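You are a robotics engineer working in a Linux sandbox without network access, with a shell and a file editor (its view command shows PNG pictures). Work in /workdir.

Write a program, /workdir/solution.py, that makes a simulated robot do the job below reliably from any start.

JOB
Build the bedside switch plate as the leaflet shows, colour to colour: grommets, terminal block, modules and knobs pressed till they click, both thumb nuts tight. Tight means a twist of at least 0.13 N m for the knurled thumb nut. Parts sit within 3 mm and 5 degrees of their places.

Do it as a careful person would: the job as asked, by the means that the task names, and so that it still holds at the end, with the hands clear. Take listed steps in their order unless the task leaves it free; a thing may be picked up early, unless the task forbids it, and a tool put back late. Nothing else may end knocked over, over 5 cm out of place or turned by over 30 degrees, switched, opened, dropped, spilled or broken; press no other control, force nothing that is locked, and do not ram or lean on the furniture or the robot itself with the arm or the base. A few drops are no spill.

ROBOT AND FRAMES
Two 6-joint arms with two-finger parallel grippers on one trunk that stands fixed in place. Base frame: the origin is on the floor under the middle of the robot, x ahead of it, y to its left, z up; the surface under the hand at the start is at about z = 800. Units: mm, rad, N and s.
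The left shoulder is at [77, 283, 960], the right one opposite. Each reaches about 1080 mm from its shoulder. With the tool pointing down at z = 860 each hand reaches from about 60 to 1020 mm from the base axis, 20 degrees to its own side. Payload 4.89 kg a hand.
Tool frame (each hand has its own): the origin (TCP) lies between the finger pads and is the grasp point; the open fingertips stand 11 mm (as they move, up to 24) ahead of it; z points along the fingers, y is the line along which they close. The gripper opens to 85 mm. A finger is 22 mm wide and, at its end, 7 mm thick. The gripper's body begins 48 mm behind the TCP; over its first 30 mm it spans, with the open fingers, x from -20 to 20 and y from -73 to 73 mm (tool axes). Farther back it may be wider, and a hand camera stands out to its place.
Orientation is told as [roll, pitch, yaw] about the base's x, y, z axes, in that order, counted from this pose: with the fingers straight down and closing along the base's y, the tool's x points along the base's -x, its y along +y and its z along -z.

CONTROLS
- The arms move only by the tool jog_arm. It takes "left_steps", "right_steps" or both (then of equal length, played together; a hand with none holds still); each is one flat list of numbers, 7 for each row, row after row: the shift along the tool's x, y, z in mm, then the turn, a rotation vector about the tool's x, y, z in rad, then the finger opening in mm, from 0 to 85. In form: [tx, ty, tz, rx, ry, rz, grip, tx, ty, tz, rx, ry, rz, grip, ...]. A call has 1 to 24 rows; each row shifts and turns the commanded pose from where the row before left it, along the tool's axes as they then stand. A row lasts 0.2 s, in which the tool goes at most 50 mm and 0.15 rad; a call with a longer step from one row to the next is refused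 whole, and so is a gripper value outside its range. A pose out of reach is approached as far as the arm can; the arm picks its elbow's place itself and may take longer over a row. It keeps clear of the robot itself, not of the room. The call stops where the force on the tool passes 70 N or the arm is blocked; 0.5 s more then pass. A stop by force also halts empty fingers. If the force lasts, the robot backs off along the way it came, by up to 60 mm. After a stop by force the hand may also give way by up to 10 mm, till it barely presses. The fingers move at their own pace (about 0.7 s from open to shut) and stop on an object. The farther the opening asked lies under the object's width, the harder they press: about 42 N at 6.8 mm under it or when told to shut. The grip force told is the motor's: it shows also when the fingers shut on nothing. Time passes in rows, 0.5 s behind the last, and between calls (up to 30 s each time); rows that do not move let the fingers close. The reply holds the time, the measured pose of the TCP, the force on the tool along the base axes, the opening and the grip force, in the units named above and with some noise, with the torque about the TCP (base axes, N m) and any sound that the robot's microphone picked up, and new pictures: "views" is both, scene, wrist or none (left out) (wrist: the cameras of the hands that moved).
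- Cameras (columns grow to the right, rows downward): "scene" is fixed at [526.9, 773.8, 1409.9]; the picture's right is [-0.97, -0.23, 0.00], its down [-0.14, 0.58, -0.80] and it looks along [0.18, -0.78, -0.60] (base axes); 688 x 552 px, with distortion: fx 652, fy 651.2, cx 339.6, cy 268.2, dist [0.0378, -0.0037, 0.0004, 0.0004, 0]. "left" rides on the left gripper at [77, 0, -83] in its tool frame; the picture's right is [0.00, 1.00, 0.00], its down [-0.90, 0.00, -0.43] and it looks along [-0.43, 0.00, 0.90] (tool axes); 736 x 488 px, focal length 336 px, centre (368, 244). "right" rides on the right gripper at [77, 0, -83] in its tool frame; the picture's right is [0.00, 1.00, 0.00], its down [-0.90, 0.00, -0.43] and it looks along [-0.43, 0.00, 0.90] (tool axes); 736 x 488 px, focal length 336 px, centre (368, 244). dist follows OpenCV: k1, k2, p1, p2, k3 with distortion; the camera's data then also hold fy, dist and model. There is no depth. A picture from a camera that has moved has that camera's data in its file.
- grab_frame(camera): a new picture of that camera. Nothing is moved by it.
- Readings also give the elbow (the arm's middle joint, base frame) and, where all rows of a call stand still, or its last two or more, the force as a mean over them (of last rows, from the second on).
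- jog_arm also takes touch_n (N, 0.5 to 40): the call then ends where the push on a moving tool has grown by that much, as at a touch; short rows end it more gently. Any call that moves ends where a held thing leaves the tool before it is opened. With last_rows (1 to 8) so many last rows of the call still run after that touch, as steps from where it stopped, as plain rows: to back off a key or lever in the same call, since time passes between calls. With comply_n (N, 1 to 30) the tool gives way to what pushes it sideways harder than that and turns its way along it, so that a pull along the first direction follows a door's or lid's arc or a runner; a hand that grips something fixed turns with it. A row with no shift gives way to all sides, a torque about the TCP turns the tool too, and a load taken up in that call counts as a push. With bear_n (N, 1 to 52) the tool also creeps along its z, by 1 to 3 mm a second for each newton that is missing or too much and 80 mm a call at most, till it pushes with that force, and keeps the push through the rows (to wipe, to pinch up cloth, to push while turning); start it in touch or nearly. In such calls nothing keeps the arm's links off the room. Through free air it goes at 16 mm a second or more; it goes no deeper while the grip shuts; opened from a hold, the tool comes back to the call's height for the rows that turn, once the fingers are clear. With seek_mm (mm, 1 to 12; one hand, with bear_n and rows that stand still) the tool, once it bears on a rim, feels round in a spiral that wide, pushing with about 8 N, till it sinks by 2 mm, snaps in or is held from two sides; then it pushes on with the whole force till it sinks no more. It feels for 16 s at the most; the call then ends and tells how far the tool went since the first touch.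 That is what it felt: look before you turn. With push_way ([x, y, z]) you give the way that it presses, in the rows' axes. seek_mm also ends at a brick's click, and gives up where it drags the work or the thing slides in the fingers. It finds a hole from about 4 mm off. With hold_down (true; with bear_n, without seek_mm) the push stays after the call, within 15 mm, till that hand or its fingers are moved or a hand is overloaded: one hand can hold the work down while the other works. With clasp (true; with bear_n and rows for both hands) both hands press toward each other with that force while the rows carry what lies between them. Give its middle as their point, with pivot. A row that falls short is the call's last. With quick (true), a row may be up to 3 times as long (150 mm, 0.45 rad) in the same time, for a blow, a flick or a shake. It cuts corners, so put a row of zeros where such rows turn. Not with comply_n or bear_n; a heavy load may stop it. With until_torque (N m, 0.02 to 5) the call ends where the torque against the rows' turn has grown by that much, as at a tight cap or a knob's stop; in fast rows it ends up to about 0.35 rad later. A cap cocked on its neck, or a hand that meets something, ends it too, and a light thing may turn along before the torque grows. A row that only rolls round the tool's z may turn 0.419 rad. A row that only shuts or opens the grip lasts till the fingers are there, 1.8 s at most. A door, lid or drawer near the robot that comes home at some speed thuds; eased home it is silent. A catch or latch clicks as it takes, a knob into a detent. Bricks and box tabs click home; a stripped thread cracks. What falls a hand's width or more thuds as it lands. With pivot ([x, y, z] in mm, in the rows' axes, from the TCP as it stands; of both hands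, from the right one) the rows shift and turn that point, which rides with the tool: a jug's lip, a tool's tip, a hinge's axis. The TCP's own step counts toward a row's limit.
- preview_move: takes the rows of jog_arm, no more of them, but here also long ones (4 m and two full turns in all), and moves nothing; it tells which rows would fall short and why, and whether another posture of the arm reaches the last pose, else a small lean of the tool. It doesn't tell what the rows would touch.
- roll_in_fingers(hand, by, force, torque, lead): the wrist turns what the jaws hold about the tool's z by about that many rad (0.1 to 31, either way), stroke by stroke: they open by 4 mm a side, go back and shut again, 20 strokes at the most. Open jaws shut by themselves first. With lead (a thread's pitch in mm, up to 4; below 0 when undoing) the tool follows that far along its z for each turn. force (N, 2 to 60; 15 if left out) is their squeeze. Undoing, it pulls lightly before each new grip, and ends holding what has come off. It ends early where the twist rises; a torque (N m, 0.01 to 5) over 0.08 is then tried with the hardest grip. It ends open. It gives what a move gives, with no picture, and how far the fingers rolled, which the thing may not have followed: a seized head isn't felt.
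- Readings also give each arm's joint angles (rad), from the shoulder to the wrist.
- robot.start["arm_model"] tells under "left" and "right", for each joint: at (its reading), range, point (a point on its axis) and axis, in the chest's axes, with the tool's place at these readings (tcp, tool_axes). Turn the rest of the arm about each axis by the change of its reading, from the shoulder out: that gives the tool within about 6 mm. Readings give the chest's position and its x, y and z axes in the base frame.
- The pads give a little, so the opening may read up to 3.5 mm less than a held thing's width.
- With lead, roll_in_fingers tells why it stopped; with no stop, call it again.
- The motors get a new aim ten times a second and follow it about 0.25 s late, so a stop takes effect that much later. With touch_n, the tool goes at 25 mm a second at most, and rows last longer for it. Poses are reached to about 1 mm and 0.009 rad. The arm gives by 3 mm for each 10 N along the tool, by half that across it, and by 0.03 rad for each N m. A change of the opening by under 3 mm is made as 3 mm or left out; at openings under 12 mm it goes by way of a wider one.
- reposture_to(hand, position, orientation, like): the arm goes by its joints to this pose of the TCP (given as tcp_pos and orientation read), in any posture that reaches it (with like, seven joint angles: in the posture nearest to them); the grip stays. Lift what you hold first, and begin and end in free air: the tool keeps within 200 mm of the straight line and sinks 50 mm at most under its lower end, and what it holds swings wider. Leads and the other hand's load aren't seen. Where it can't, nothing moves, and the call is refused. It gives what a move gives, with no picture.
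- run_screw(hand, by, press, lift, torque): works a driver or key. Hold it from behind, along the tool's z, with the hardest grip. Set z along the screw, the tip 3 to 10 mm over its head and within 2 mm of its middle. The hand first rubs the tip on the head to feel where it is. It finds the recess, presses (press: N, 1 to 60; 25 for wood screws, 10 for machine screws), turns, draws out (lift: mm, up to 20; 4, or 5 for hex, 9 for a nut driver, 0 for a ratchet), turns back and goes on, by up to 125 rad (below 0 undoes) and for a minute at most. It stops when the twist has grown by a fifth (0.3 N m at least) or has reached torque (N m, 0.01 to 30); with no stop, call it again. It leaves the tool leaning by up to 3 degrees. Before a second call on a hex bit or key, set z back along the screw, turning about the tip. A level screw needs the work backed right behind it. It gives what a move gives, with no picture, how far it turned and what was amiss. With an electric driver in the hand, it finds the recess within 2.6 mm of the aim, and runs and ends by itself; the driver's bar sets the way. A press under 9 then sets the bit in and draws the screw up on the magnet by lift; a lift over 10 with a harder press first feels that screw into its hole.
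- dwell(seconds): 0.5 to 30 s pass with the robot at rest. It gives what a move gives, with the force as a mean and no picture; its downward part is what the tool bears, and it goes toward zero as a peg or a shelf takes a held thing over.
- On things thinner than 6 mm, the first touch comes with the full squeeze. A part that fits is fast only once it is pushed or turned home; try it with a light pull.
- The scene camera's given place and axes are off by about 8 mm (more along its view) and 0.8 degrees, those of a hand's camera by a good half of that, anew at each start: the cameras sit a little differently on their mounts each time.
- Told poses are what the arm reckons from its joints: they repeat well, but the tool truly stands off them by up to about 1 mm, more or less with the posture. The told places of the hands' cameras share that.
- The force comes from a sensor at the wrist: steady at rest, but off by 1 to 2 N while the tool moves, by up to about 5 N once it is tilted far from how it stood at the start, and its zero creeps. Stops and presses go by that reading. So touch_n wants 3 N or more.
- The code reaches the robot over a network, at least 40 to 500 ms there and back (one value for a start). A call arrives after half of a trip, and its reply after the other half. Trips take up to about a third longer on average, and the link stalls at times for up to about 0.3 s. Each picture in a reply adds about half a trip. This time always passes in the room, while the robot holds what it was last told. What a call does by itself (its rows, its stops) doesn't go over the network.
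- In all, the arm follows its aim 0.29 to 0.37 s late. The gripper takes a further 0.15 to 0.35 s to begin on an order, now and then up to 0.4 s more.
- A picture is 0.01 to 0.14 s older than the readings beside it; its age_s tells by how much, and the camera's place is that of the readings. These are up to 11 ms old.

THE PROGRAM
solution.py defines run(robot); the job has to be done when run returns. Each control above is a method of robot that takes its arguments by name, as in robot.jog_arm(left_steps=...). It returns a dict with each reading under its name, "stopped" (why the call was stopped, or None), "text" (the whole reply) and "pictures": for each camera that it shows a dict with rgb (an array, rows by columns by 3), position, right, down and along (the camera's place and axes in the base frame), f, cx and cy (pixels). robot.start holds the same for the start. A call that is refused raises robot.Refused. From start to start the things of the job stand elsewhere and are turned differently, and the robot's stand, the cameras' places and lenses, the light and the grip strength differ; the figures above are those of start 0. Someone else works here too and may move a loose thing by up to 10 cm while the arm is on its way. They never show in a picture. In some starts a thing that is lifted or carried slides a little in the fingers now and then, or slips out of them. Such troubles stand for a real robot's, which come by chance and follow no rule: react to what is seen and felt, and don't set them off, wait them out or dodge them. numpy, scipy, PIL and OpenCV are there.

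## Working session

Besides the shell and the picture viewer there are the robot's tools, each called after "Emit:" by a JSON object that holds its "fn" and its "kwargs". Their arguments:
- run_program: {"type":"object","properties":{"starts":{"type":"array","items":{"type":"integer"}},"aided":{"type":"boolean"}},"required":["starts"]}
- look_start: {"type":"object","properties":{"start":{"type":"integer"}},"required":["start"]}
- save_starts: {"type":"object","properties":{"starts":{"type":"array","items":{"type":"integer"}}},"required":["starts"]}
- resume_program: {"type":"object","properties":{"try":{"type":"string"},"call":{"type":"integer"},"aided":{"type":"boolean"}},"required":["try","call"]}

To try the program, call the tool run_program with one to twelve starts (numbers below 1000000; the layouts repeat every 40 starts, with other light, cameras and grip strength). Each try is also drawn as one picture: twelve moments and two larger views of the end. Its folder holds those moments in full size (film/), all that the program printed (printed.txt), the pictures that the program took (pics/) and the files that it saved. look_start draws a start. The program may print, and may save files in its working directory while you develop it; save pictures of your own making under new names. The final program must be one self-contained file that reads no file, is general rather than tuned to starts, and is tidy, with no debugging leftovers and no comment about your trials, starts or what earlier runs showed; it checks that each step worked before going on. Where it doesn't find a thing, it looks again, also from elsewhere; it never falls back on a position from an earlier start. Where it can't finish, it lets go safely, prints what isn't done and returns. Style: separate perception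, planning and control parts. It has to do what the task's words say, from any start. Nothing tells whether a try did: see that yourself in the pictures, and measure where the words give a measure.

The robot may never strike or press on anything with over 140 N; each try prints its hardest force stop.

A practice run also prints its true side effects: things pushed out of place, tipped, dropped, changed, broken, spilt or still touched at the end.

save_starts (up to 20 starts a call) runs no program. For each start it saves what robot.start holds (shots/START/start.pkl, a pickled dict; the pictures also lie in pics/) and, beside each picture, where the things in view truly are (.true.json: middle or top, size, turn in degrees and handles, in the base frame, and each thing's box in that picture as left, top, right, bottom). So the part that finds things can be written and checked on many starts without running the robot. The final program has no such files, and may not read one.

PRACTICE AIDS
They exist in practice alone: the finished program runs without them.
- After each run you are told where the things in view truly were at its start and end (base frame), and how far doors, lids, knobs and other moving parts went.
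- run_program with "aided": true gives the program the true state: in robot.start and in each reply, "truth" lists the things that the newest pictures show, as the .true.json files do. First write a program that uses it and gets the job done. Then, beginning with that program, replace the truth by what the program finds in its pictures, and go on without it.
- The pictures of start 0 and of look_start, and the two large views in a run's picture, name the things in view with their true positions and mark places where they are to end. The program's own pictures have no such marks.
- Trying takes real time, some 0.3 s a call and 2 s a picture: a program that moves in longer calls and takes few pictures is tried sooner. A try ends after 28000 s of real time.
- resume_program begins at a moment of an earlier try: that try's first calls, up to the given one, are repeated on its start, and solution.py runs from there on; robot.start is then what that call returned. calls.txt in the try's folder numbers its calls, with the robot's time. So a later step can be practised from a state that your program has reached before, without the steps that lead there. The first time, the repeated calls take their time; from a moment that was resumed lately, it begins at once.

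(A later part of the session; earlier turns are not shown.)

```bash
cd /workdir && cat src/35_scene.py
```

```text
def support(shape, pose, views, others):
    """The share of the shape's visible edges that the views show where the pose puts them."""
    shown = np.hstack([Trace(view, shape, pose, others).support() for view in views])
    return float(shown.sum() / max(len(shown), 15))


def spot_box(view):
    """The back box's rough pose from its blue stripe, and how well its edges bear that out."""
    _, red, blue = cv2.split(view.shades())
    grid = np.stack(np.meshgrid(np.arange(400, 1150, 2.0), np.arange(-450, 450, 2.0), [BOX_HEIGHT + BASE]), -1)[:, :, 0]
    blueness = view.read(np.clip(blue - red, -0.2, 0.6), view.project(grid))
    stripes = cv2.blur(blueness, (6, 96)) - cv2.blur(blueness, (22, 124))
    peaks = stripes == ndimage.maximum_filter(stripes, 31)
    found = []
    for place in grid[peaks][np.argsort(-stripes[peaks])[:3]]:
        guess = Pose(None, place - STRIPE.middles[0])
        pose = fit(BACK_BOX, guess, belief((15, 15, 8), (0.02, 0.02, 0.04)), [view], Solids(), (4, 3, 2), search=25)
        ray = pose.p - view.camera.p
        level = pose.p + ray * (BOX_HEIGHT - pose.p[2]) / ray[2]
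        found.append((support(BACK_BOX, pose, [view], Solids()), Pose(axes_from(UP, pose.R[:, 0]), level)))
    return max(found, key=lambda pair: pair[0])


def calibrate(mount, views, guess):
    """Solves for a camera's mount and colour cast and the box's pose. Returns the last and its support."""
    found = []
    for depth in (-9, 0, 9):
        pose, mount.error = guess, Pose(None, UP * depth)
        for search in (40, 8):
            pose = fit(BACK_BOX, guess, belief((12, 12, 1), (0.003, 0.003, 0.03)), views, Solids(), (4, 4, 3, 2),
                       search, mount, pose)
        found.append((support(BACK_BOX, pose, views, Solids()), pose, mount.error))
    share, pose, mount.error = max(found, key=lambda trial: trial[0])
    grey = pose.place(list(itertools.product(range(-115, 135, 8), range(-345, 345, 8), [BOARD])))
    mount.cast = np.zeros(2)
    mount.cast = np.median(np.vstack([
        view.read(view.shades(), view.project(grey[view.shows(grey, BACK_BOX.solids.grown(12).at(pose))])[None])[0]
        for view in views]), 0)[1:]
    return share, pose


def track(shape, expected, tight, loose, views, others):
    """A shape's pose and support: as expected within the tight belief, unless it clearly lies elsewhere."""
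    kept = fit(shape, expected, tight, views, others, (4, 3, 2, 2))
    moved = fit(shape, expected, loose, views, others, (7, 5, 3, 2), search=16)
    kept_share, moved_share = (support(shape, pose, views, others) for pose in (kept, moved))
    return (moved, moved_share) if moved_share > kept_share + 0.08 else (kept, kept_share)


class Patch:
    """A view's evidence for a colour (-1 to 1), on a grid that faces the camera through a point."""

    def __init__(self, view, evidence, centre, radius, cell):
        self.cell, self.distance = cell, norm(centre - view.camera.p)
        self.frame = Pose(axes_from(centre - view.camera.p, view.camera.R[:, 0]), centre)
        self.half = math.ceil(radius / cell)
        steps = np.arange(-self.half, self.half + 1) * cell
        points = self.frame.place(np.stack([*np.meshgrid(steps, steps), np.zeros((len(steps),) * 2)], -1))
        pixels = view.project(points)
        self.values = view.read(evidence, pixels) * ((pixels > 0) & (pixels < view.size)).all(2)

    def cells(self, points):
        local = self.frame.local(points)
        return local[..., :2] * (self.distance / self.cell) / (self.distance + local[..., 2:])

    def silhouettes(self, hulls):
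        """One image for each pose; hulls holds, for each solid, its corners in all the poses."""
        images = np.zeros((len(hulls[0]), *self.values.shape), np.float32)
        for corners in hulls:
            for image, pixels in zip(images, self.cells(corners) + self.half + 0.5):
                fill_hull(image, pixels, 1)
        return images

    def cover(self, hulls, places):
        """The evidence that each pose's silhouette covers when it is shifted to each place."""
        size = (fft.next_fast_len(2 * self.half + 1, True),) * 2
        sums = fft.irfft2(fft.rfft2(self.silhouettes(hulls), size).conj() * fft.rfft2(self.values, size), size)
        columns, rows = np.round(self.cells(places)).astype(int).T % size[0]
        return sums[:, rows, columns] * self.cell ** 2


def attitudes(kind):
    """Sets of axes to try for a loose part: one for each face to rest on and, if small, two that lean."""
    groups = [[up] for up in kind.faces()]
    for polars in [] if kind.long else ((22.5, 45, 67.5), (112.5, 135, 157.5)):
        groups.append([])
        for polar in np.radians(polars):
            count = 1 if kind.round else 2 * round(3.5 * math.sin(polar))
            groups[-1] += [turn(UP * math.pi * i / count) @ turn(EY * polar) @ UP for i in range(count)]
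    if not kind.round and not kind.long:
        groups.append([turn(UP * math.pi * i / 8) @ EX for i in (1, 2, 3, 5, 6, 7)])
    step = min(0.3, 5 / kind.shape.radius)

    def headings(up):
        whole = 2 * math.pi if abs(up[2]) < 1 or kind.keyed else step if kind.round else math.pi
        level = axes_from(up, vec(0.6, 0.8, 0.01)).T
        return [turn(UP * yaw) @ level for yaw in np.linspace(0, whole, math.ceil(whole / step), endpoint=False)]

    return [np.array([R for up in ups for R in headings(up)]) for ups in groups]


class Sighting:
    """A loose part where it was last seen."""

    def __init__(self, kind, pose, score=0.0, edges=0.0, fill=0.0):
        self.kind, self.pose, self.score, self.edges, self.fill = kind, pose, score, edges, fill

    @property
    def middle(self):
        return self.pose.place(self.kind.shape.middle)

    @property
    def sure(self):
        return self.edges > 0.25 and self.fill > 0.35 and self.score > 0.58

    def solids(self):
        return self.kind.shape.solids.at(self.pose)


def darkness(view, pose):
    """On a log scale, how much darker the view is at the pose's origin than all round it."""
    spokes = np.array([turn(UP * math.pi * i / 6) @ EX for i in range(12)])
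    inner, outer = view.read(view.rgb, view.project(pose.place([1.2 * spokes, 6.3 * spokes]))).max(2) + 6.0
    return math.log(np.percentile(outer, 20) / np.median(inner))


def best_of(sightings):
    return max(sightings, key=lambda sighting: sighting.score, default=None)


class Finder:
    """Looks for one kind of part in some views, given all else that is known of the scene."""

    def __init__(self, scene, kind, views, masked=True):
        self.scene, self.kind, self.views = scene, kind, views
        self.others = scene.solids()
        explained = scene.coloured(kind.colour).grown(1.5) if masked else Solids()
        self.evidence = {view: view.paint(view.colours[kind.colour] / np.float32(127.5) - 1, explained + view.gripper, 0)
                         for view in views}

    def likely_places(self, count):
        """Places over the ground that have the colour in most of the views, the best first."""
        points = self.scene.ground + UP * min(11, self.kind.shape.high[2])
        total, seen = np.zeros(points.shape[:2]), np.full(points.shape[:2], 0.01)
        for view in self.views:
            pixels = view.project(points)
            value = view.read(self.evidence[view], pixels) * ((pixels > 0) & (pixels < view.size)).all(2)
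            total += np.maximum(value, 0)
            seen += value != 0
        radius = self.kind.shape.radius / self.scene.CELL
        density = ndimage.gaussian_filter(total / np.maximum(seen, 1), 0.4 * radius)
        peaks = (density == ndimage.maximum_filter(density, int(radius) | 1)) & (density > 0.15)
        return points[peaks][np.argsort(-density[peaks])[:count]]

    def best_views(self, place):
        around = place + 0.6 * self.kind.shape.radius * vec(EX, -EX, EY, -EY, UP * 0.1)
        ranked = sorted(((view.shows(around, self.others).mean(), view) for view in self.views),
                        key=lambda pair: norm(pair[1].camera.p - place) / (pair[0] + 0.01) ** 2)
        return [view for share, view in ranked[:3] if share > 0.5]

    def scan(self, place, views):
        """For each way to lie, the unlike poses near a place whose silhouettes best cover the colour."""
        kind, middle = self.kind, self.kind.shape.middle
        cell, stray = (2.5, 55) if kind.long else (1.3, 12)
        steps = np.arange(-stray, stray + 0.1, max(cell, 1.5))
        places = place + vec(*itertools.product(steps, steps, np.arange(-6, 13, 3)))
        heights = (places[:, 2] - self.scene.fixed().top(places)).astype(np.float32)
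        patches = [Patch(view, self.evidence[view], place, kind.shape.radius + stray, cell) for view in views]
        kept = []
        for group in attitudes(kind):
            found = []
            for turns in np.array_split(group, math.ceil(len(group) / 40)):
                turned = [(corners - middle) @ turns.transpose(0, 2, 1) + place for corners in kind.body.corners()]
                resting = -((kind.corners - middle) @ turns[:, 2].T).min(0).astype(np.float32)
                cover = sum(patch.cover(turned, places) for patch in patches)
                cover -= 0.15 * kind.shape.radius * np.minimum(np.abs(heights - resting[:, None]), 6)
                found += [(row.max(), Pose(R, places[row.argmax()] - R @ middle)) for R, row in zip(turns, cover)]
            unlike = []
            for cover, pose in sorted(found, key=lambda pair: -pair[0]):
                if len(unlike) < 4 - kind.long and all(kind.alike(pose.R, other.R) > 0.55 for _, other in unlike):
                    unlike.append((cover, pose))
            kept += unlike
        best = max(cover for cover, _ in kept)
        return [pose for cover, pose in kept if cover > (0.8 if kind.long else 0.6) * best]

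    def mark_agreement(self, pose, views):
        """How well the views show the part's marks and its hole on the ends that should have them."""
        kind, votes = self.kind, []
        others = self.others + kind.shape.solids.at(pose)
        for view in views:
            facing = float(unit(view.camera.p - pose.p) @ pose.z)
            for point, colour in kind.marks:
                point = pose.place([point])
                if facing > 0.3 and view.shows(point, others)[0]:
                    votes.append(view.read(view.colours[colour], view.project(point)[None])[0, 0] / 127.5 - 1)
            if kind.hole and abs(facing) > 0.35:
                ends = kind.hole - vec(0, 1.3, 2.6) if facing > 0 else vec(0, 1.3, 2.6)
                hollow = max(darkness(view, pose.shifted(pose.z * end)) for end in ends)
                votes.append(2 * (1 - 2 * ramp(hollow, 0.12, 0.45)) * np.sign(facing) * facing ** 2)
        return float(np.sum(votes) / max(len(votes), 2))

    def judged(self, pose, views, bonus):
        kind, fills, spills = self.kind, [], []
        for view in views:
            patch = Patch(view, self.evidence[view], pose.place(kind.shape.middle), 1.1 * kind.shape.radius + 5, 1.0)
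            inside = patch.silhouettes([corners[None] for corners in kind.body.at(pose).corners()])[0] > 0
            rim = ndimage.binary_dilation(inside, iterations=4) & ~inside
            fills.append(patch.values[inside])
            spills.append(patch.values[rim])
        fill, spill = (np.maximum(values, 0).sum() / max(np.count_nonzero(values), 0.5 * len(values), 1)
                       for values in map(np.hstack, (fills, spills)))
        edges = support(kind.shape, pose, views, self.others)
        score = edges + 0.5 * (fill - spill) + 0.1 * self.mark_agreement(pose, views) + bonus
        score += 0.05 * (pose.z[2] > 0.95)
        return Sighting(kind, pose, score, edges, fill)

    def refined(self, pose, views):
        """The better of a free fit from this pose and one that rests flat."""
        shape = self.kind.shape
        reaches = (6, 4, 3, 2) if self.kind.long else (4, 3, 2)
        free = fit(shape, pose, belief(4, 0.3), views, self.others, reaches)
        found = [self.judged(free, views, 0)]
        flat = self.scene.settled(self.kind, free)
        if self.kind.alike(flat.R, free.R) < 0.45 and abs(flat.place(shape.middle)[2] - found[0].middle[2]) < 7:
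            flat = fit(shape, flat, belief((4, 4, 0.5), (0.004, 0.004, 0.3)), views, self.others, (3, 2, 2))
            found.append(self.judged(flat, views, 0.04))
        return best_of(found)

    def readings(self, place, guesses=()):
        """Readings of what lies at a place: the likeliest poses, refined, and the best of them turned round."""
        views, shape = self.best_views(place), self.kind.shape
        if not views:
            return []
        rough = [fit(shape, pose, belief(3, 0.1), views, self.others, (4, 3), search=3) for pose in self.scan(place, views)]
        rough.sort(key=lambda pose: -self.judged(pose, views, 0).score)
        found = [self.refined(pose, views) for pose in [*rough[:4], *guesses]]
        if found:
            best = best_of(found)
            for axis in best.pose.R.T[:1 if self.kind.round else 3]:
                found.append(self.refined(best.pose.turned(axis * math.pi, best.middle), views))
        return found


class Scene:
    """What is known of the work place: the board, the box, the parts in it and the loose ones."""

    CELL = 3.0

    def __init__(self, box):
        self.box, self.board = box, box
        self.fitted, self.loose = [], []
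        self.ground = None

    def built(self, without=None):
        return joined(kind.shape.solids.at(self.box @ Pose(None, seat))
                      for kind, seat in self.fitted if kind is not without)

    def fixed(self):
        return BACK_BOX.solids.at(self.box) + self.built() + (WORK_BOARD.solids + CLEATS + TABLE_TOP).at(self.board)

    def holder(self, kind, views, hiding):
        """Follows the box, which may have slid, in these views; returns the frame of this kind's seats."""
        box, _ = track(BACK_BOX, self.box, belief((1, 1, 0.3), (0.002, 0.002, 0.006)),
                       belief((8, 8, 2), (0.01, 0.01, 0.03)), views, self.built() + hiding)
        level = Pose(axes_from(self.box.z, box.R[:, 0]), (*box.p[:2], self.box.p[2]))
        self.box, self.board = level, level @ self.box.inverse() @ self.board
        if not kind.host:
            return box
        seat = Pose(None, dict(self.fitted)[kind.host])
        others = BACK_BOX.solids.at(box) + self.built(kind.host) + hiding
        host = fit(kind.host.shape, box @ seat, belief((1, 1, 0.2), (0.001, 0.001, 0.01)), views, others, (4, 3, 2))
        return host @ seat.inverse()

    def seated(self, kind, seat, views):
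        """The part in or just over its place as these views show it, in the box's frame; or None."""
        shape = kind.shape
        box = self.holder(kind, views, shape.solids.at(self.box @ Pose(None, seat)).grown(2))
        self.survey(views)
        finder, found = Finder(self, kind, views, masked=False), []
        for height in np.arange(0, kind.entry + 1, 3):
            pose = fit(shape, box @ Pose(None, seat + UP * height), belief((1, 1, 2), (0.03, 0.03, 0.02)), views, finder.others)
            sighting = finder.judged(pose, views, 0)
            sighting.pose = box.inverse() @ pose
            x, y, z = sighting.pose.p - seat
            if math.hypot(x, y) < 2.8 and z > -2 and sighting.pose.z[2] > 0.97 and sighting.edges > 0.3 and sighting.fill > 0.3:
                found.append(sighting)
        return max(found, key=lambda sighting: sighting.edges, default=None)

    def nearest(self, kind, place):
        found = [sighting for sighting in self.loose if sighting.kind is kind]
        return min(found, key=lambda sighting: norm(sighting.middle - place), default=None)

    def solids(self):
        return self.fixed() + joined(sighting.solids() for sighting in self.loose)

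    def settled(self, kind, pose):
        """The nearest pose in which a part rests flat on the ground under it."""
        R = turn_onto(pose.R @ kind.nearest_face(pose.R[2]), UP) @ pose.R
        middle = pose.place(kind.shape.middle)
        middle[2] = self.fixed().top(middle[None])[0] - ((kind.corners - kind.shape.middle) @ R[2]).min()
        return Pose(R, middle - R @ kind.shape.middle)

    def coloured(self, colour):
        """The known things that show this colour."""
        own = {"blue": STRIPE, "white": STEEL + CLEATS, "black": STEEL, "brass": BACK_BOX.solids + CLEATS}
        things = [(kind, self.box @ Pose(None, seat)) for kind, seat in self.fitted]
        things += [(sighting.kind, sighting.pose) for sighting in self.loose]
        return own.get(colour, Solids()).at(self.box) + joined(
            kind.shape.solids.at(pose) for kind, pose in things
            if colour == kind.colour or (kind.long and colour == "black") or (kind is FRAME and colour != "brass")
            or (kind is BLOCK and colour == "brass"))

    def missing(self):
        """The kinds of which a part is neither fitted nor seen, the large ones first."""
        kinds = [kind for kind, _ in LEAFLET]
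        for kind in [kind for kind, _ in self.fitted] + [sighting.kind for sighting in self.loose]:
            kinds.remove(kind)
        return sorted(kinds, key=lambda kind: -kind.shape.radius)

    def survey(self, views):
        """Maps the ground on which parts may lie, and sorts the views' colours."""
        grid = np.meshgrid(np.arange(-400, 156, self.CELL), np.arange(-500, 480, self.CELL), [0])
        self.ground = self.board.place(np.stack(grid, -1)[:, :, 0])
        self.ground[..., 2] = self.fixed().top(self.ground)
        for view in views:
            if view.colours is None:
                view.sort_colours(BACK_BOX.solids.at(self.box).grown(3) + CLEATS.at(self.board))

    def update(self, views, doubted=None):
        """Checks the loose parts that these views show, and looks in them for the missing ones."""
        self.survey(views)
        for sighting in list(self.loose):
            self.loose.remove(sighting)
            finder = Finder(self, sighting.kind, views)
            showing = finder.best_views(sighting.middle)
            if sighting is doubted:
                sighting = best_of(finder.readings(sighting.middle, [sighting.pose]))
            elif len(showing) > 1:
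                sighting = finder.refined(sighting.pose, showing)
            if sighting and sighting.sure:
                self.loose.append(sighting)
        for kind in self.missing():
            finder = Finder(self, kind, views)
            best = best_of([sighting for place in finder.likely_places(3) for sighting in finder.readings(place)])
            if best and best.sure:
                self.loose.append(best)
```

```bash
cd /workdir && cat src/40_planning.py
```

```text
# ======================================================================================
# Planning
# ======================================================================================

def kept_out(y, steps):
    return joined(span((x, 900), y, (TABLE, TABLE + height)) for x, height in steps)


# Room left, in the board's frame, to the leaflet and the press beyond it and the tools at its ends.
FAR_SIDE = (kept_out((-230, 900), ((168, 22), (176, 45), (186, 75), (200, 110), (220, 170), (250, 300)))
            + kept_out((-395, -250), ((159, 30), (187, 75), (200, 330))) + kept_out((-900, -230), [(215, 330)]))
BOARD_ENDS = (kept_out((382, 900), ((-10, 212), (60, 236))) + kept_out((450, 900), [(-900, 100)])
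              + kept_out((-900, -520), [(-900, 180)]))
OVER_PARTS, OVER_BOX = BOARD + 52, 72       # carried things stay above these heights of the box's frame
HOVER = 36                                  # the hand's last look at a part is from this far over its grip
HEADINGS = [turn(UP * math.pi * i / 4) @ EX for i in range(8)]
MOST_LEAN = math.radians(61)


def leanings(angles):
    """Tool directions: straight down, and leaning to all sides by these angles."""
    return [-UP] + [turn(heading * angle) @ -UP for angle in angles for heading in HEADINGS]


def tool_axes(direction, yaw):
    return turn_onto(-UP, direction) @ turn(UP * yaw) @ TOOL_DOWN


LOOKING_AXES = np.array([tool_axes(direction, yaw) for direction in leanings((0.25, 0.5))
                         for yaw in np.arange(12) * math.pi / 6])


@functools.lru_cache(maxsize=None)
def hand_points(opening):
    """Points that cover the hand, in the tool frame, and the room that each of them needs."""
    solids = gripper_solids(opening)
    points, room = [CAMERA.p - 8 * CAMERA.z], [36]
    for middle, half, (spacing, margin) in zip(solids.middles, solids.halves, [(4, 0), (8, 0), (15, 2)] * 2 + [(30, 5)]):
        grid = vec(*itertools.product(*(np.linspace(-1, 1, math.ceil(2 * size / spacing) + 1) for size in half)))
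        skin = grid[np.abs(grid).max(1) == 1]
        points += list(middle + skin * half)
        room += [margin] * len(skin)
    return np.array(points), np.array(room, float)


def arched(values):
    """The lowest concave sequence that is nowhere under the values."""
    values = np.array(values, float)
    for _ in range(len(values) ** 2):
        values[1:-1] = np.maximum(values[1:-1], (values[:-2] + values[2:]) / 2)
    return values


class Kinematics:
    """An arm's reach and the room that it takes, with the elbow up."""

    def __init__(self, model, chest):
        points = np.array(model["point"]) + chest
        across, along = vec(*model["axis"][1]), vec(*model["tool_axes"][2])
        self.hub = points[0]
        self.upper = norm(np.cross(points[3] - points[1], across))
        self.fore = norm(np.cross(points[4] - points[3], across))
        self.offset = (points[5] - self.hub) @ across
        self.link = abs((points[6] - points[5]) @ vec(*model["axis"][5]))
        self.hand = (model["tcp"] + chest - points[5]) @ along
        self.roll_limit = model["range"][6][1] - 0.12
        self.side = np.sign(self.hub[1])
        self.park = Pose(TOOL_DOWN, (380, 480 * self.side, 1130))

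    def wrist(self, p, z):
        """The wrist's centre, the normal of the arm's plane, and the axis of the wrist's middle joint."""
        centre = p - self.hand * z
        x, y = (centre - self.hub)[:2]
        pan = math.atan2(y, x) - math.asin(min(1, max(-1, self.offset / math.hypot(x, y))))
        across = vec(-math.sin(pan), math.cos(pan), 0)
        return centre, across, unit(np.cross(z, across))

    def roll(self, tool):
        axis = self.wrist(tool.p, tool.z)[2]
        return math.atan2(-np.cross(axis, tool.R[:, 0]) @ tool.z, -axis @ tool.R[:, 0])

    def slack(self, tool):
        """How much farther the arm could stretch."""
        centre, across, axis = self.wrist(tool.p, tool.z)
        return self.upper + self.fore - norm(centre - self.link * axis - self.offset * across - self.hub)

    def reaches(self, tool):
        before_trunk = (tool.p - self.hand * tool.z)[0] > 330
        return before_trunk and self.slack(tool) > 4 and abs(self.roll(tool)) < self.roll_limit

    def covering(self, tool, opening):
        """Points that cover the hand, the wrist and the forearm, and the room that each needs."""
        centre, across, axis = self.wrist(tool.p, tool.z)
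        knuckle = centre - self.link * axis
        chord = knuckle - self.offset * across - self.hub
        along = min(self.upper, (self.upper ** 2 - self.fore ** 2 + chord @ chord) / (2 * norm(chord)))
        elbow = along * unit(chord) + math.sqrt(self.upper ** 2 - along ** 2) * unit(np.cross(chord, across))
        links = [(tool.p - 150 * tool.z, centre - 20 * tool.z), (centre, knuckle),
                 (knuckle, self.hub + chord), (self.hub + chord, self.hub + elbow)]
        arm = np.vstack([np.linspace(a, b, 5) for a, b in links])
        points, room = hand_points(round(opening))
        return np.vstack([tool.place(points), arm]), np.hstack([room, np.repeat([52, 60, 85, 85], 5)])

    def path(self, a, b):
        """Poses on the straight way from a to b; the wrist rolls the way that its range allows."""
        first, last = self.roll(a), self.roll(b)
        lean = unit(np.cross(a.z, b.z)) * angle_between(a.z, b.z)
        count = max(1, math.ceil(max(norm(b.p - a.p) / 22, (norm(lean) + abs(last - first)) / 0.11)))
        poses = []
        for share in np.linspace(0, 1, count + 1):
            p, z = a.p + (b.p - a.p) * share, turn(lean * share) @ a.z
            poses.append(Pose(turn(z * (first + (last - first) * share)) @ axes_from(z, -self.wrist(p, z)[2]), p))
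        return poses


def closings(kind, up):
    """The directions, in the part's frame, along which the fingers can close on it, with its width."""
    if not kind.round:
        axes = [EX, EY, UP]
    elif abs(up[2]) > 0.97:
        axes = [turn(UP * math.pi * i / 8) @ EX for i in range(8)]
    else:
        axes = [unit(np.cross(UP, up)), UP]
    half = kind.waist.halves[0]
    widths = [kind.shape.high[2] if axis is UP else 2 * (half[0] if kind.round else half @ axis) for axis in axes]
    return [(axis * side, width) for axis, width in zip(axes, widths) for side in SIDES
            if width < 70 and abs(axis @ up) < 0.8]


def grip_axes(kind, up, faces, most_lean):
    """Tool axes in the part's frame that lean little enough both now and with one of the faces up."""
    for (closing, width), pitch in itertools.product(closings(kind, up), np.radians(np.arange(-82.5, 83, 7.5))):
        approach = turn(closing * pitch) @ unit(closing * (closing @ up) - up)
        for face in faces(closing):
            if angle_between(approach, -up) < MOST_LEAN and angle_between(approach, -face) < most_lean and abs(face @ closing) < 0.1:
                yield closing, width, face, np.column_stack([np.cross(closing, approach), closing, approach])


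def best_hold(kind, axes, width, floors):
    """The grip with these tool axes that lays the most pad on the part, and a measure of that.

    Each floor is a direction of the part and the height along it that the fingers stay above.
    """
    across, closing, approach = axes.T
    if closing[2]:
        middle, half = kind.shape.middle, vec(3, 3, 0)
    else:
        middle, half = kind.waist.middles[0], np.minimum(kind.waist.halves[0], 12) * (UP if kind.round else 1 - abs(closing))
    contact = vec(*itertools.product(*(np.linspace(-size, size, 7 if size else 1) for size in 0.86 * half)))
    aside, deep = (grid.reshape(-1, 1) for grid in np.meshgrid(np.arange(-12, 13), np.arange(-6, 14, 0.5)))
    covered = ramp(np.abs(contact @ across - aside), 12, 9) * ramp(deep - contact @ approach, -1.5, 2)
    merit = covered.mean(1) + 0.003 * (deep - np.abs(aside))[:, 0]
    tips = middle + aside * across + deep * approach
    for up, floor in floors:
        merit[tips @ up - 11 * abs(across @ up) - (width / 2 + 14) * abs(closing @ up) < floor] = 0
    return Pose(axes, tips[merit.argmax()] - approach * tip_length(width)), merit.max() * (0.6 if closing[2] else 1)


class Carry:
    """A planned carry: the arm, the tool's pose in the part's frame, and the part's goal."""

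    def __init__(self, arm, sighting, grip, face, width, opening):
        self.arm, self.sighting, self.kind, self.grip = arm, sighting, sighting.kind, grip
        self.face = face                        # the part's direction that is to end up
        self.width, self.opening = width, opening
        self.goal, self.final = None, False

    @property
    def away(self):
        """The way from which the hand comes to the part."""
        closing = self.sighting.pose.R @ self.grip.R[:, 1]
        return unit(UP - closing * closing[2])

    def laid(self, heading):
        """The part's axes when that face of it is up and the fingers close along the heading."""
        return axes_from(UP, heading) @ axes_from(self.face, self.grip.R[:, 1]).T


class Planner:
    """Finds poses and ways that the arms reach and that keep clear of what is in the scene."""

    def __init__(self, scene, kinematics):
        self.scene, self.kinematics = scene, kinematics
        self.failed = []                        # tool poses in which a grip went wrong

    def obstacles(self, arm, without=None):
        """All that an arm has to keep clear of, the other arm in its park too."""
        side = -self.kinematics[arm].side
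        parked = span((-200, 520), (370 * side, 600 * side), (1085, 1500))
        loose = joined(sighting.solids() for sighting in self.scene.loose if sighting is not without)
        return self.scene.fixed() + loose + (FAR_SIDE + BOARD_ENDS).at(self.scene.board) + parked

    def free(self, arm, tools, openings, obstacles, margin):
        """Whether the arm reaches all these poses and keeps the margin there at all these openings."""
        kinematics = self.kinematics[arm]
        if not all(map(kinematics.reaches, tools)):
            return False
        for tool, opening in itertools.product(tools, openings):
            points, room = kinematics.covering(tool, opening)
            close = np.linalg.norm(points - tool.p, axis=1) + room < 110
            for chosen, solids in ((close, obstacles.near(tool.p, 115 + margin)), (~close, obstacles)):
                if (solids.distance(points[chosen]) - room[chosen]).min() < margin:
                    return False
        return True

    def route(self, arm, start, goal, openings, load):
        """Poses from over the start to over the goal; load holds a held part's corners in the tool frame."""
        kinematics, scene = self.kinematics[arm], self.scene
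        below = (slab(3000, 3000, (TABLE, OVER_PARTS)) + slab(110, 210, (TABLE, OVER_BOX))).at(scene.box)
        below += BOARD_ENDS.at(scene.board)
        far_side = FAR_SIDE.at(scene.board)

        def cover(tool):
            points, rooms = zip(*(kinematics.covering(tool, opening) for opening in openings))
            return np.vstack([*points, tool.place(load)]), np.hstack([*rooms, np.zeros(len(load))])

        def lift(tool):
            points, room = cover(tool)
            return max(0, (below.top(points) + room - points[:, 2]).max())

        def pull(tool):
            for back in range(0, 200, 4):
                points, room = cover(tool.shifted(-EX * back))
                if kinematics.slack(tool.shifted(-EX * back)) > 3 and (far_side.distance(points) - room).min() > 0:
                    break
            return back

        tools = kinematics.path(start, goal)
        for need, way in ((lift, UP), (pull, -EX), (lift, UP)):
            tools = [tool.shifted(way * amount) for tool, amount in zip(tools, arched([need(tool) for tool in tools]))]
        return tools

    def viewpoints(self, arm, now, target, distance, count, slant=0.6, apart=0.75, axis=None):
        """Tool poses that show the target from different sides, along the axis if one is given."""
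        kinematics, obstacles, fixed = self.kinematics[arm], self.obstacles(arm), self.scene.fixed()
        tools = [Pose(R, target - R @ CAMERA.place(UP * distance)) for R in LOOKING_AXES]
        sights = -LOOKING_AXES @ CAMERA.z
        rolls = vec(*map(kinematics.roll, tools))
        costs = 0.3 * np.arccos(-LOOKING_AXES[:, 2, 2]) + 3 * np.maximum(np.arccos(sights[:, 2]) - slant, 0)
        if axis is not None:
            costs -= 2 * np.abs(sights @ axis)
        around = target + 6 * vec(EX, -EX, EY, -EY, UP)
        chosen = []
        for _ in range(count):
            for index in np.argsort(costs + 0.07 * np.abs(rolls - kinematics.roll(now))):
                tool = tools[index]
                if fixed.hide(around, tool.place(CAMERA.p)).sum() < 2 and self.free(arm, [tool], [85], obstacles, 12):
                    break
            else:
                break
            now = tool
            chosen.append(tool)
            unlike = np.arccos(np.clip(sights @ sights[index], -1, 1)) + 0.15 * np.abs(rolls - rolls[index])
            costs = costs + 2 * np.maximum(apart - unlike, 0)
        return chosen

    def approach(self, point, opening, arm, without=None):
        """The arm and the most upright tool pose that bring the fingertips down to a point."""
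        obstacles = {name: self.obstacles(name, without) for name in self.kinematics}
        for direction in leanings((0.07, 0.14, 0.25, 0.4, 0.55)):
            for name, yaw in itertools.product(sorted(obstacles, key=lambda name: name != arm), (1, -1, 0, 2)):
                tool = Pose(tool_axes(direction, yaw * math.pi / 2), point - direction * tip_length(opening))
                if self.free(name, [tool, tool.shifted(UP * 15)], [opening], obstacles[name], 0.3):
                    return name, tool
        return None, None

    def slide(self, sighting, arm):
        """For a part that cannot be taken: an arm, a tool pose on its top, and a shift that frees it."""
        outline, middle = sighting.pose.place(sighting.kind.shape.points), sighting.middle
        name, tool = self.approach(vec(*middle[:2], outline[:, 2].max() + 3), 0, arm, sighting)
        if not name:
            return None
        obstacles, ground = self.obstacles(name, sighting), self.scene.fixed()
        beside = obstacles.over(outline[:, 2].min() + 3).near(middle, 200)
        least = min(beside.distance(outline).min(), 3) - 1
        shifts = []
        for heading in (turn(UP * math.pi * i / 8) @ EX for i in range(16)):
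            for shift in np.outer(np.arange(10, 90, 10), heading):
                room = beside.distance(outline + shift).min()
                drop = np.ptp(ground.top(middle + vec(0 * shift, shift, shift + 12 * heading)))
                if room < least or drop > 2 or not self.free(name, [tool.shifted(shift)], [0], obstacles, 0.3):
                    break
                upright = Pose(TOOL_DOWN, middle + shift + UP * 50)
                slack = max(kinematics.slack(upright) for kinematics in self.kinematics.values())
                shifts.append((min(room, 30) + 2 * min(slack, 20) - 0.05 * norm(shift), shift))
        return (name, tool, max(shifts, key=lambda pair: pair[0])[1]) if shifts else None

    def failures_like(self, tool):
        return sum(norm(tool.p - other.p) < 25 and (np.abs((tool.R * other.R).sum(0)) > 0.93).all() for other in self.failed)

    def takings(self, sighting, faces, most_lean, sinkings, arm, suits=bool):
        """The ways to take a part that leave one of its faces free to be turned up, the best first.

        faces gives those directions of the part for a closing direction; sinkings are heights over
        its lowest point that the fingers may then keep to; arm is the one preferred.
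        """
        kind, pose, up = sighting.kind, sighting.pose, sighting.pose.R[2]
        options = {}
        for closing, width, face, axes in grip_axes(kind, up, faces, most_lean):
            lean, last_lean = angle_between(axes[:, 2], -up), angle_between(axes[:, 2], -face)
            for sunk, higher in itertools.product(sinkings, (0, 3, 7, 14)):
                floors = [(up, (kind.corners @ up).min() + 2 + higher), (face, (kind.corners @ face).min() + sunk)]
                middle_grip, hold = best_hold(kind, axes, width, floors)
                for along, name in itertools.product((0, 45, -45) if kind.long else [0], self.kinematics):
                    grip, kinematics = middle_grip.shifted(EY * along), self.kinematics[name]
                    tool = pose @ grip
                    if hold > 0.18 and kinematics.reaches(tool):
                        cost = (lean ** 2 + 1.5 * last_lean ** 2 + 0.5 * (lean + last_lean) + 0.008 * abs(along)
                                - 2 * min(hold, 0.65) - 0.1 * hold + 2 * (hold < 0.3) + 0.3 * (sunk < 0)
                                + 0.15 * (name != arm) + 0.02 * abs(kinematics.roll(tool))
                                + 0.002 * max(0, 60 - kinematics.slack(tool)) + self.failures_like(tool))
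                        options[cost] = Carry(name, sighting, grip, face, width, width + 16)
                        options[cost + 0.6] = Carry(name, sighting, grip, face, width, width + 7)
        obstacles, given = {name: self.obstacles(name, sighting) for name in self.kinematics}, set()
        for carry in map(options.get, sorted(options)):
            way = (carry.arm, *carry.face, *carry.grip.R.flat)
            if way not in given and suits(carry):
                tools = [(pose @ carry.grip).shifted(carry.away * height) for height in (0, 12, HOVER)]
                margin = 0.1 * (carry.opening - carry.width) - 0.2
                if self.free(carry.arm, tools, [carry.opening, carry.width], obstacles[carry.arm], margin):
                    given.add(way)
                    yield carry

    def seats(self, carry, goal, margin):
        """Whether the part, held as it is, can be brought down to this seat and let go."""
        top = self.scene.box.p[2] + OVER_BOX - goal.p[2]
        tools = [(goal @ carry.grip).shifted(UP * height) for height in (top, top / 2, 0)]
        return self.kinematics[carry.arm].reaches(tools[0]) and self.free(
            carry.arm, tools, [carry.width + 8, carry.width], self.obstacles(carry.arm, carry.sighting), margin)

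    def insertion(self, sighting, seat, arm, most_lean):
        """A carry straight to the seat."""
        kind, box = sighting.kind, self.scene.box

        def finds_seat(carry):
            now = sighting.pose @ carry.grip
            goals = [Pose(carry.laid(box.R @ heading), box.place(seat)) for heading in HEADINGS[::2]]
            goals.sort(key=lambda goal: 4 * abs((goal @ carry.grip).R[1, 1]) + now.angle_to(goal @ carry.grip))
            goals = (goal for goal in goals if kind.alike(goal.R, box.R) < 0.1 and self.seats(carry, goal, 0.3))
            carry.goal, carry.final = next(goals, None), True
            return carry.goal

        return next(self.takings(sighting, lambda closing: [UP], most_lean, [kind.sunk], arm, finds_seat), None)

    def needed_lean(self, kind, seat):
        """The least lean of the tool with which an arm reaches over the seat."""
        over = self.scene.box.place(seat * (1, 1, 0)) + UP * (OVER_BOX + kind.sunk + 6)
        for lean, side in itertools.product(np.radians(np.arange(0, 31, 7.5)), SIDES):
            R = turn(EX * side * lean) @ tool_axes(-UP, math.pi / 2)
            if any(kinematics.slack(Pose(R, over - 23 * R[:, 2])) > 4 for kinematics in self.kinematics.values()):
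                break
        return lean

    def clearings(self, sighting):
        """Level places with room round them where the part can be set down, the handiest first."""
        scene, radius = self.scene, sighting.kind.shape.radius
        places = scene.board.place(list(itertools.product((-215, -85, -45, 0, 45), range(-300, 301, 30), [0])))
        fixed = scene.fixed()
        places[:, 2] = fixed.top(places)
        rims = fixed.top(places[:, None] + (radius + 15) * np.array(HEADINGS))
        loose = joined(other.solids() for other in scene.loose if other is not sighting)
        room = (loose + BACK_BOX.solids.at(scene.box)).distance(places + UP * 8) - radius
        costs = (np.linalg.norm(places - sighting.middle, axis=1) + np.linalg.norm(places - scene.box.p, axis=1)
                 + 3 * np.maximum(places[:, 0] - 720, 0) + 4 * np.maximum(60 - room, 0)
                 + 150 * (places[:, 2] < scene.board.p[2] + BOARD - 5))
        good = (room > 22) & (np.abs(rims - places[:, 2:]).max(1) < 2) & (places[:, 2] < scene.board.p[2] + BOARD + 5)
        chosen = []
        for place in places[good][np.argsort(costs[good])]:
            if len(chosen) < 8 and all(norm(place - other) > 70 for other in chosen):
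                chosen.append(place)
        return chosen

    def layings(self, carry):
        """Poses, in one clearing after another, in which the held part or a fingertip meets the ground."""
        kind, now = carry.kind, carry.sighting.pose
        obstacles = self.obstacles(carry.arm, carry.sighting)
        fingers = carry.grip.place(hand_points(round(carry.width))[0])
        lowest = min((kind.corners @ carry.face).min(), (fingers @ carry.face).min() - 1)
        turns = sorted(map(carry.laid, HEADINGS), key=lambda R: now.angle_to(Pose(R)))
        for place in self.clearings(carry.sighting):
            goals = (Pose(R, place - R @ kind.shape.middle * (1, 1, 0) - UP * lowest) for R in turns)
            yield (goal for goal in goals if self.free(
                carry.arm, [(goal @ carry.grip).shifted(UP * height) for height in (2, 50)], [carry.width + 16], obstacles, 2))

    def staging(self, sighting, faces, arm, then):
        """A carry to a clearing with one of these faces up, from where `then` finds a way on."""
        trials = ((carry, goal) for carry in itertools.islice(self.takings(sighting, faces, MOST_LEAN, (2, -2), arm), 10)
                  for goals in self.layings(carry) for goal in itertools.islice(goals, 4))
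        for carry, goal in itertools.islice(trials, 20):
            if self.supposing(sighting, self.scene.settled(sighting.kind, goal), then):
                carry.goal = goal
                return carry
        return None

    def supposing(self, sighting, pose, plan):
        """What the plan would find if the part lay in this pose."""
        actual, sighting.pose = sighting.pose, pose
        found = plan(sighting)
        sighting.pose = actual
        return found

    def plan(self, sighting, seat, arm):
        """The next carry on a part's way to its seat: there, or to stand it up, or to lay it handier."""
        most_lean = self.needed_lean(sighting.kind, seat) + 0.15

        def insert(part):
            return self.insertion(part, seat, arm, most_lean)

        def stand_up(part):
            return self.staging(part, lambda closing: [UP], arm, insert)

        def sides(closing):
            return [] if closing[2] else [np.cross(closing, UP) * side for side in SIDES]

        carry = insert(sighting) or stand_up(sighting) or self.insertion(sighting, seat, arm, 0.55)
        resting = sighting.kind.nearest_face(sighting.pose.R[2])
        if not carry and resting[2] < 0.5:
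            carry = self.staging(sighting, sides, arm, stand_up)
        return carry or self.staging(sighting, lambda closing: [resting], arm, bool)
```

```bash
cd /workdir && cat src/50_control.py
```

```text
# ======================================================================================
# Control
# ======================================================================================

GIVE = 0.55     # mm by which the commanded pose leads the tool for each newton that it bears


class Trouble(Exception):
    """Something did not go as planned."""


class Arm:
    """Moves one arm and its gripper, and keeps their readings and the commanded pose (the aim)."""

    def __init__(self, robot, name):
        self.robot, self.name = robot, name
        self.mount = Mount()
        self.bias, self.clicks, self.held_width = np.zeros(3), 0, None
        self.note(robot.start)
        self.bias = robot.start["pictures"][name]["position"] - self.tool.place(CAMERA.p)
        self.note(robot.start)
        self.aim, self.opening = self.tool, min(85.0, self.width)

    def note(self, reply):
        axes = Rotation.from_euler("xyz", reply[self.name + "_orientation"]).as_matrix() @ TOOL_DOWN
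        self.tool = Pose(axes, reply[self.name + "_tcp_pos"] + self.bias)
        self.width, self.force = reply[self.name + "_gripper_width"], vec(*reply[self.name + "_wrist_force"])
        self.clicks += "snap" in str(reply.get("heard")) or "click" in str(reply.get("heard"))
        return reply

    def play(self, rows, **options):
        """Plays rows, each a pose in the frame of the one before. Returns why they were stopped, if so."""
        steps = [float(value) for row in rows for value in (*row.p, *turn_vector(row.R), self.opening)]
        stopped = self.note(self.robot.jog_arm(**{self.name + "_steps": steps}, **options))["stopped"]
        end = functools.reduce(Pose.__matmul__, rows, self.aim)
        way = unit(end.p - self.aim.p)
        if stopped:
            end = end.shifted(way * (way @ (self.tool.p - end.p)))
        astray = norm(end.p - self.tool.p) > 2.5 or end.angle_to(self.tool) > 0.02
        self.aim = end.toward(self.tool, 1 if astray else 0.3 * norm(way))
        if self.held_width and (self.width < self.held_width - 4 or "left the tool" in str(stopped)):
            self.held_width = None
            raise Trouble("the part slipped from the fingers")
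        if stopped and not options:
            raise Trouble("the hand met something")
        return stopped

    def follow(self, poses, step=45, **options):
        """Leads the tool through the poses, step mm a row at most. Returns whether it was stopped."""
        poses = list(poses)
        while poses:
            rows, last = [], self.aim
            while poses and len(rows) < 24:
                if len(poses) > 1 and self.rows_between(last, poses[1], step) == 1:
                    if norm(np.cross(poses[0].p - last.p, unit(poses[1].p - last.p))) < 2:
                        poses.pop(0)
                count = self.rows_between(last, poses[0], step)
                pose = last.toward(poses[0], 1 / count) if count > 1 else poses.pop(0)
                rows.append(last.inverse() @ pose)
                last = pose
            if self.play(rows, **options):
                return True
        return False

    @staticmethod
    def rows_between(a, b, step):
        return max(1, math.ceil(max(norm(b.p - a.p) / step, a.angle_to(b) / 0.14)))

    def feel(self, pose, step=2.5, force=4.5):
        """Goes slowly toward a pose. Returns whether it touched something first."""
        return self.follow([pose], step, touch_n=force)

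    def settle(self, pose):
        """Feels its way to a pose near by till the readings agree with it. Returns whether it touched."""
        for _ in range(3):
            if self.feel(pose, 5, 6):
                return True
            if norm((pose.p - self.tool.p) * (1, 1, 0.5)) < 0.65 and pose.angle_to(self.tool) < 0.01:
                break
        return False

    def rise(self, height, step=20):
        self.follow([self.tool.shifted(UP * height)], step)

    def bear(self, force, shift=np.zeros(3), **options):
        """Presses straight down for a moment, or all through a level shift, and eases off again."""
        count, before = max(7, math.ceil(norm(shift) / 5)), self.force[2]
        self.play([Pose(None, shift @ self.tool.R / count)] * count,
                  bear_n=force, push_way=[float(value) for value in -self.tool.R[2]], **options)
        self.aim = self.tool.shifted(-UP * GIVE * max(0, self.force[2] - before))
        self.rise(0)

    def set_fingers(self, opening):
        self.opening, self.held_width = float(np.clip(opening, 0, 85)), None
        self.play([Pose()])

    def take(self, width):
        """Shuts the fingers on something of this width. Returns whether they hold it."""
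        self.set_fingers(width - 8)
        if -4 < self.width - width < 2.5:
            self.held_width = self.width
        return bool(self.held_width)

    def screw(self, angle, torque):
        """Turns a nut between the fingers down its thread. Returns whether it reached the torque."""
        reply = self.note(self.robot.roll_in_fingers(hand=self.name, by=angle, force=15, torque=torque, lead=1.0))
        self.aim, self.opening = self.tool, self.width
        return "torque" in str(reply["stopped"])

    def look(self):
        picture = self.robot.grab_frame(camera=self.name)["pictures"][self.name]
        return View(picture, self.mount, self.width)
```

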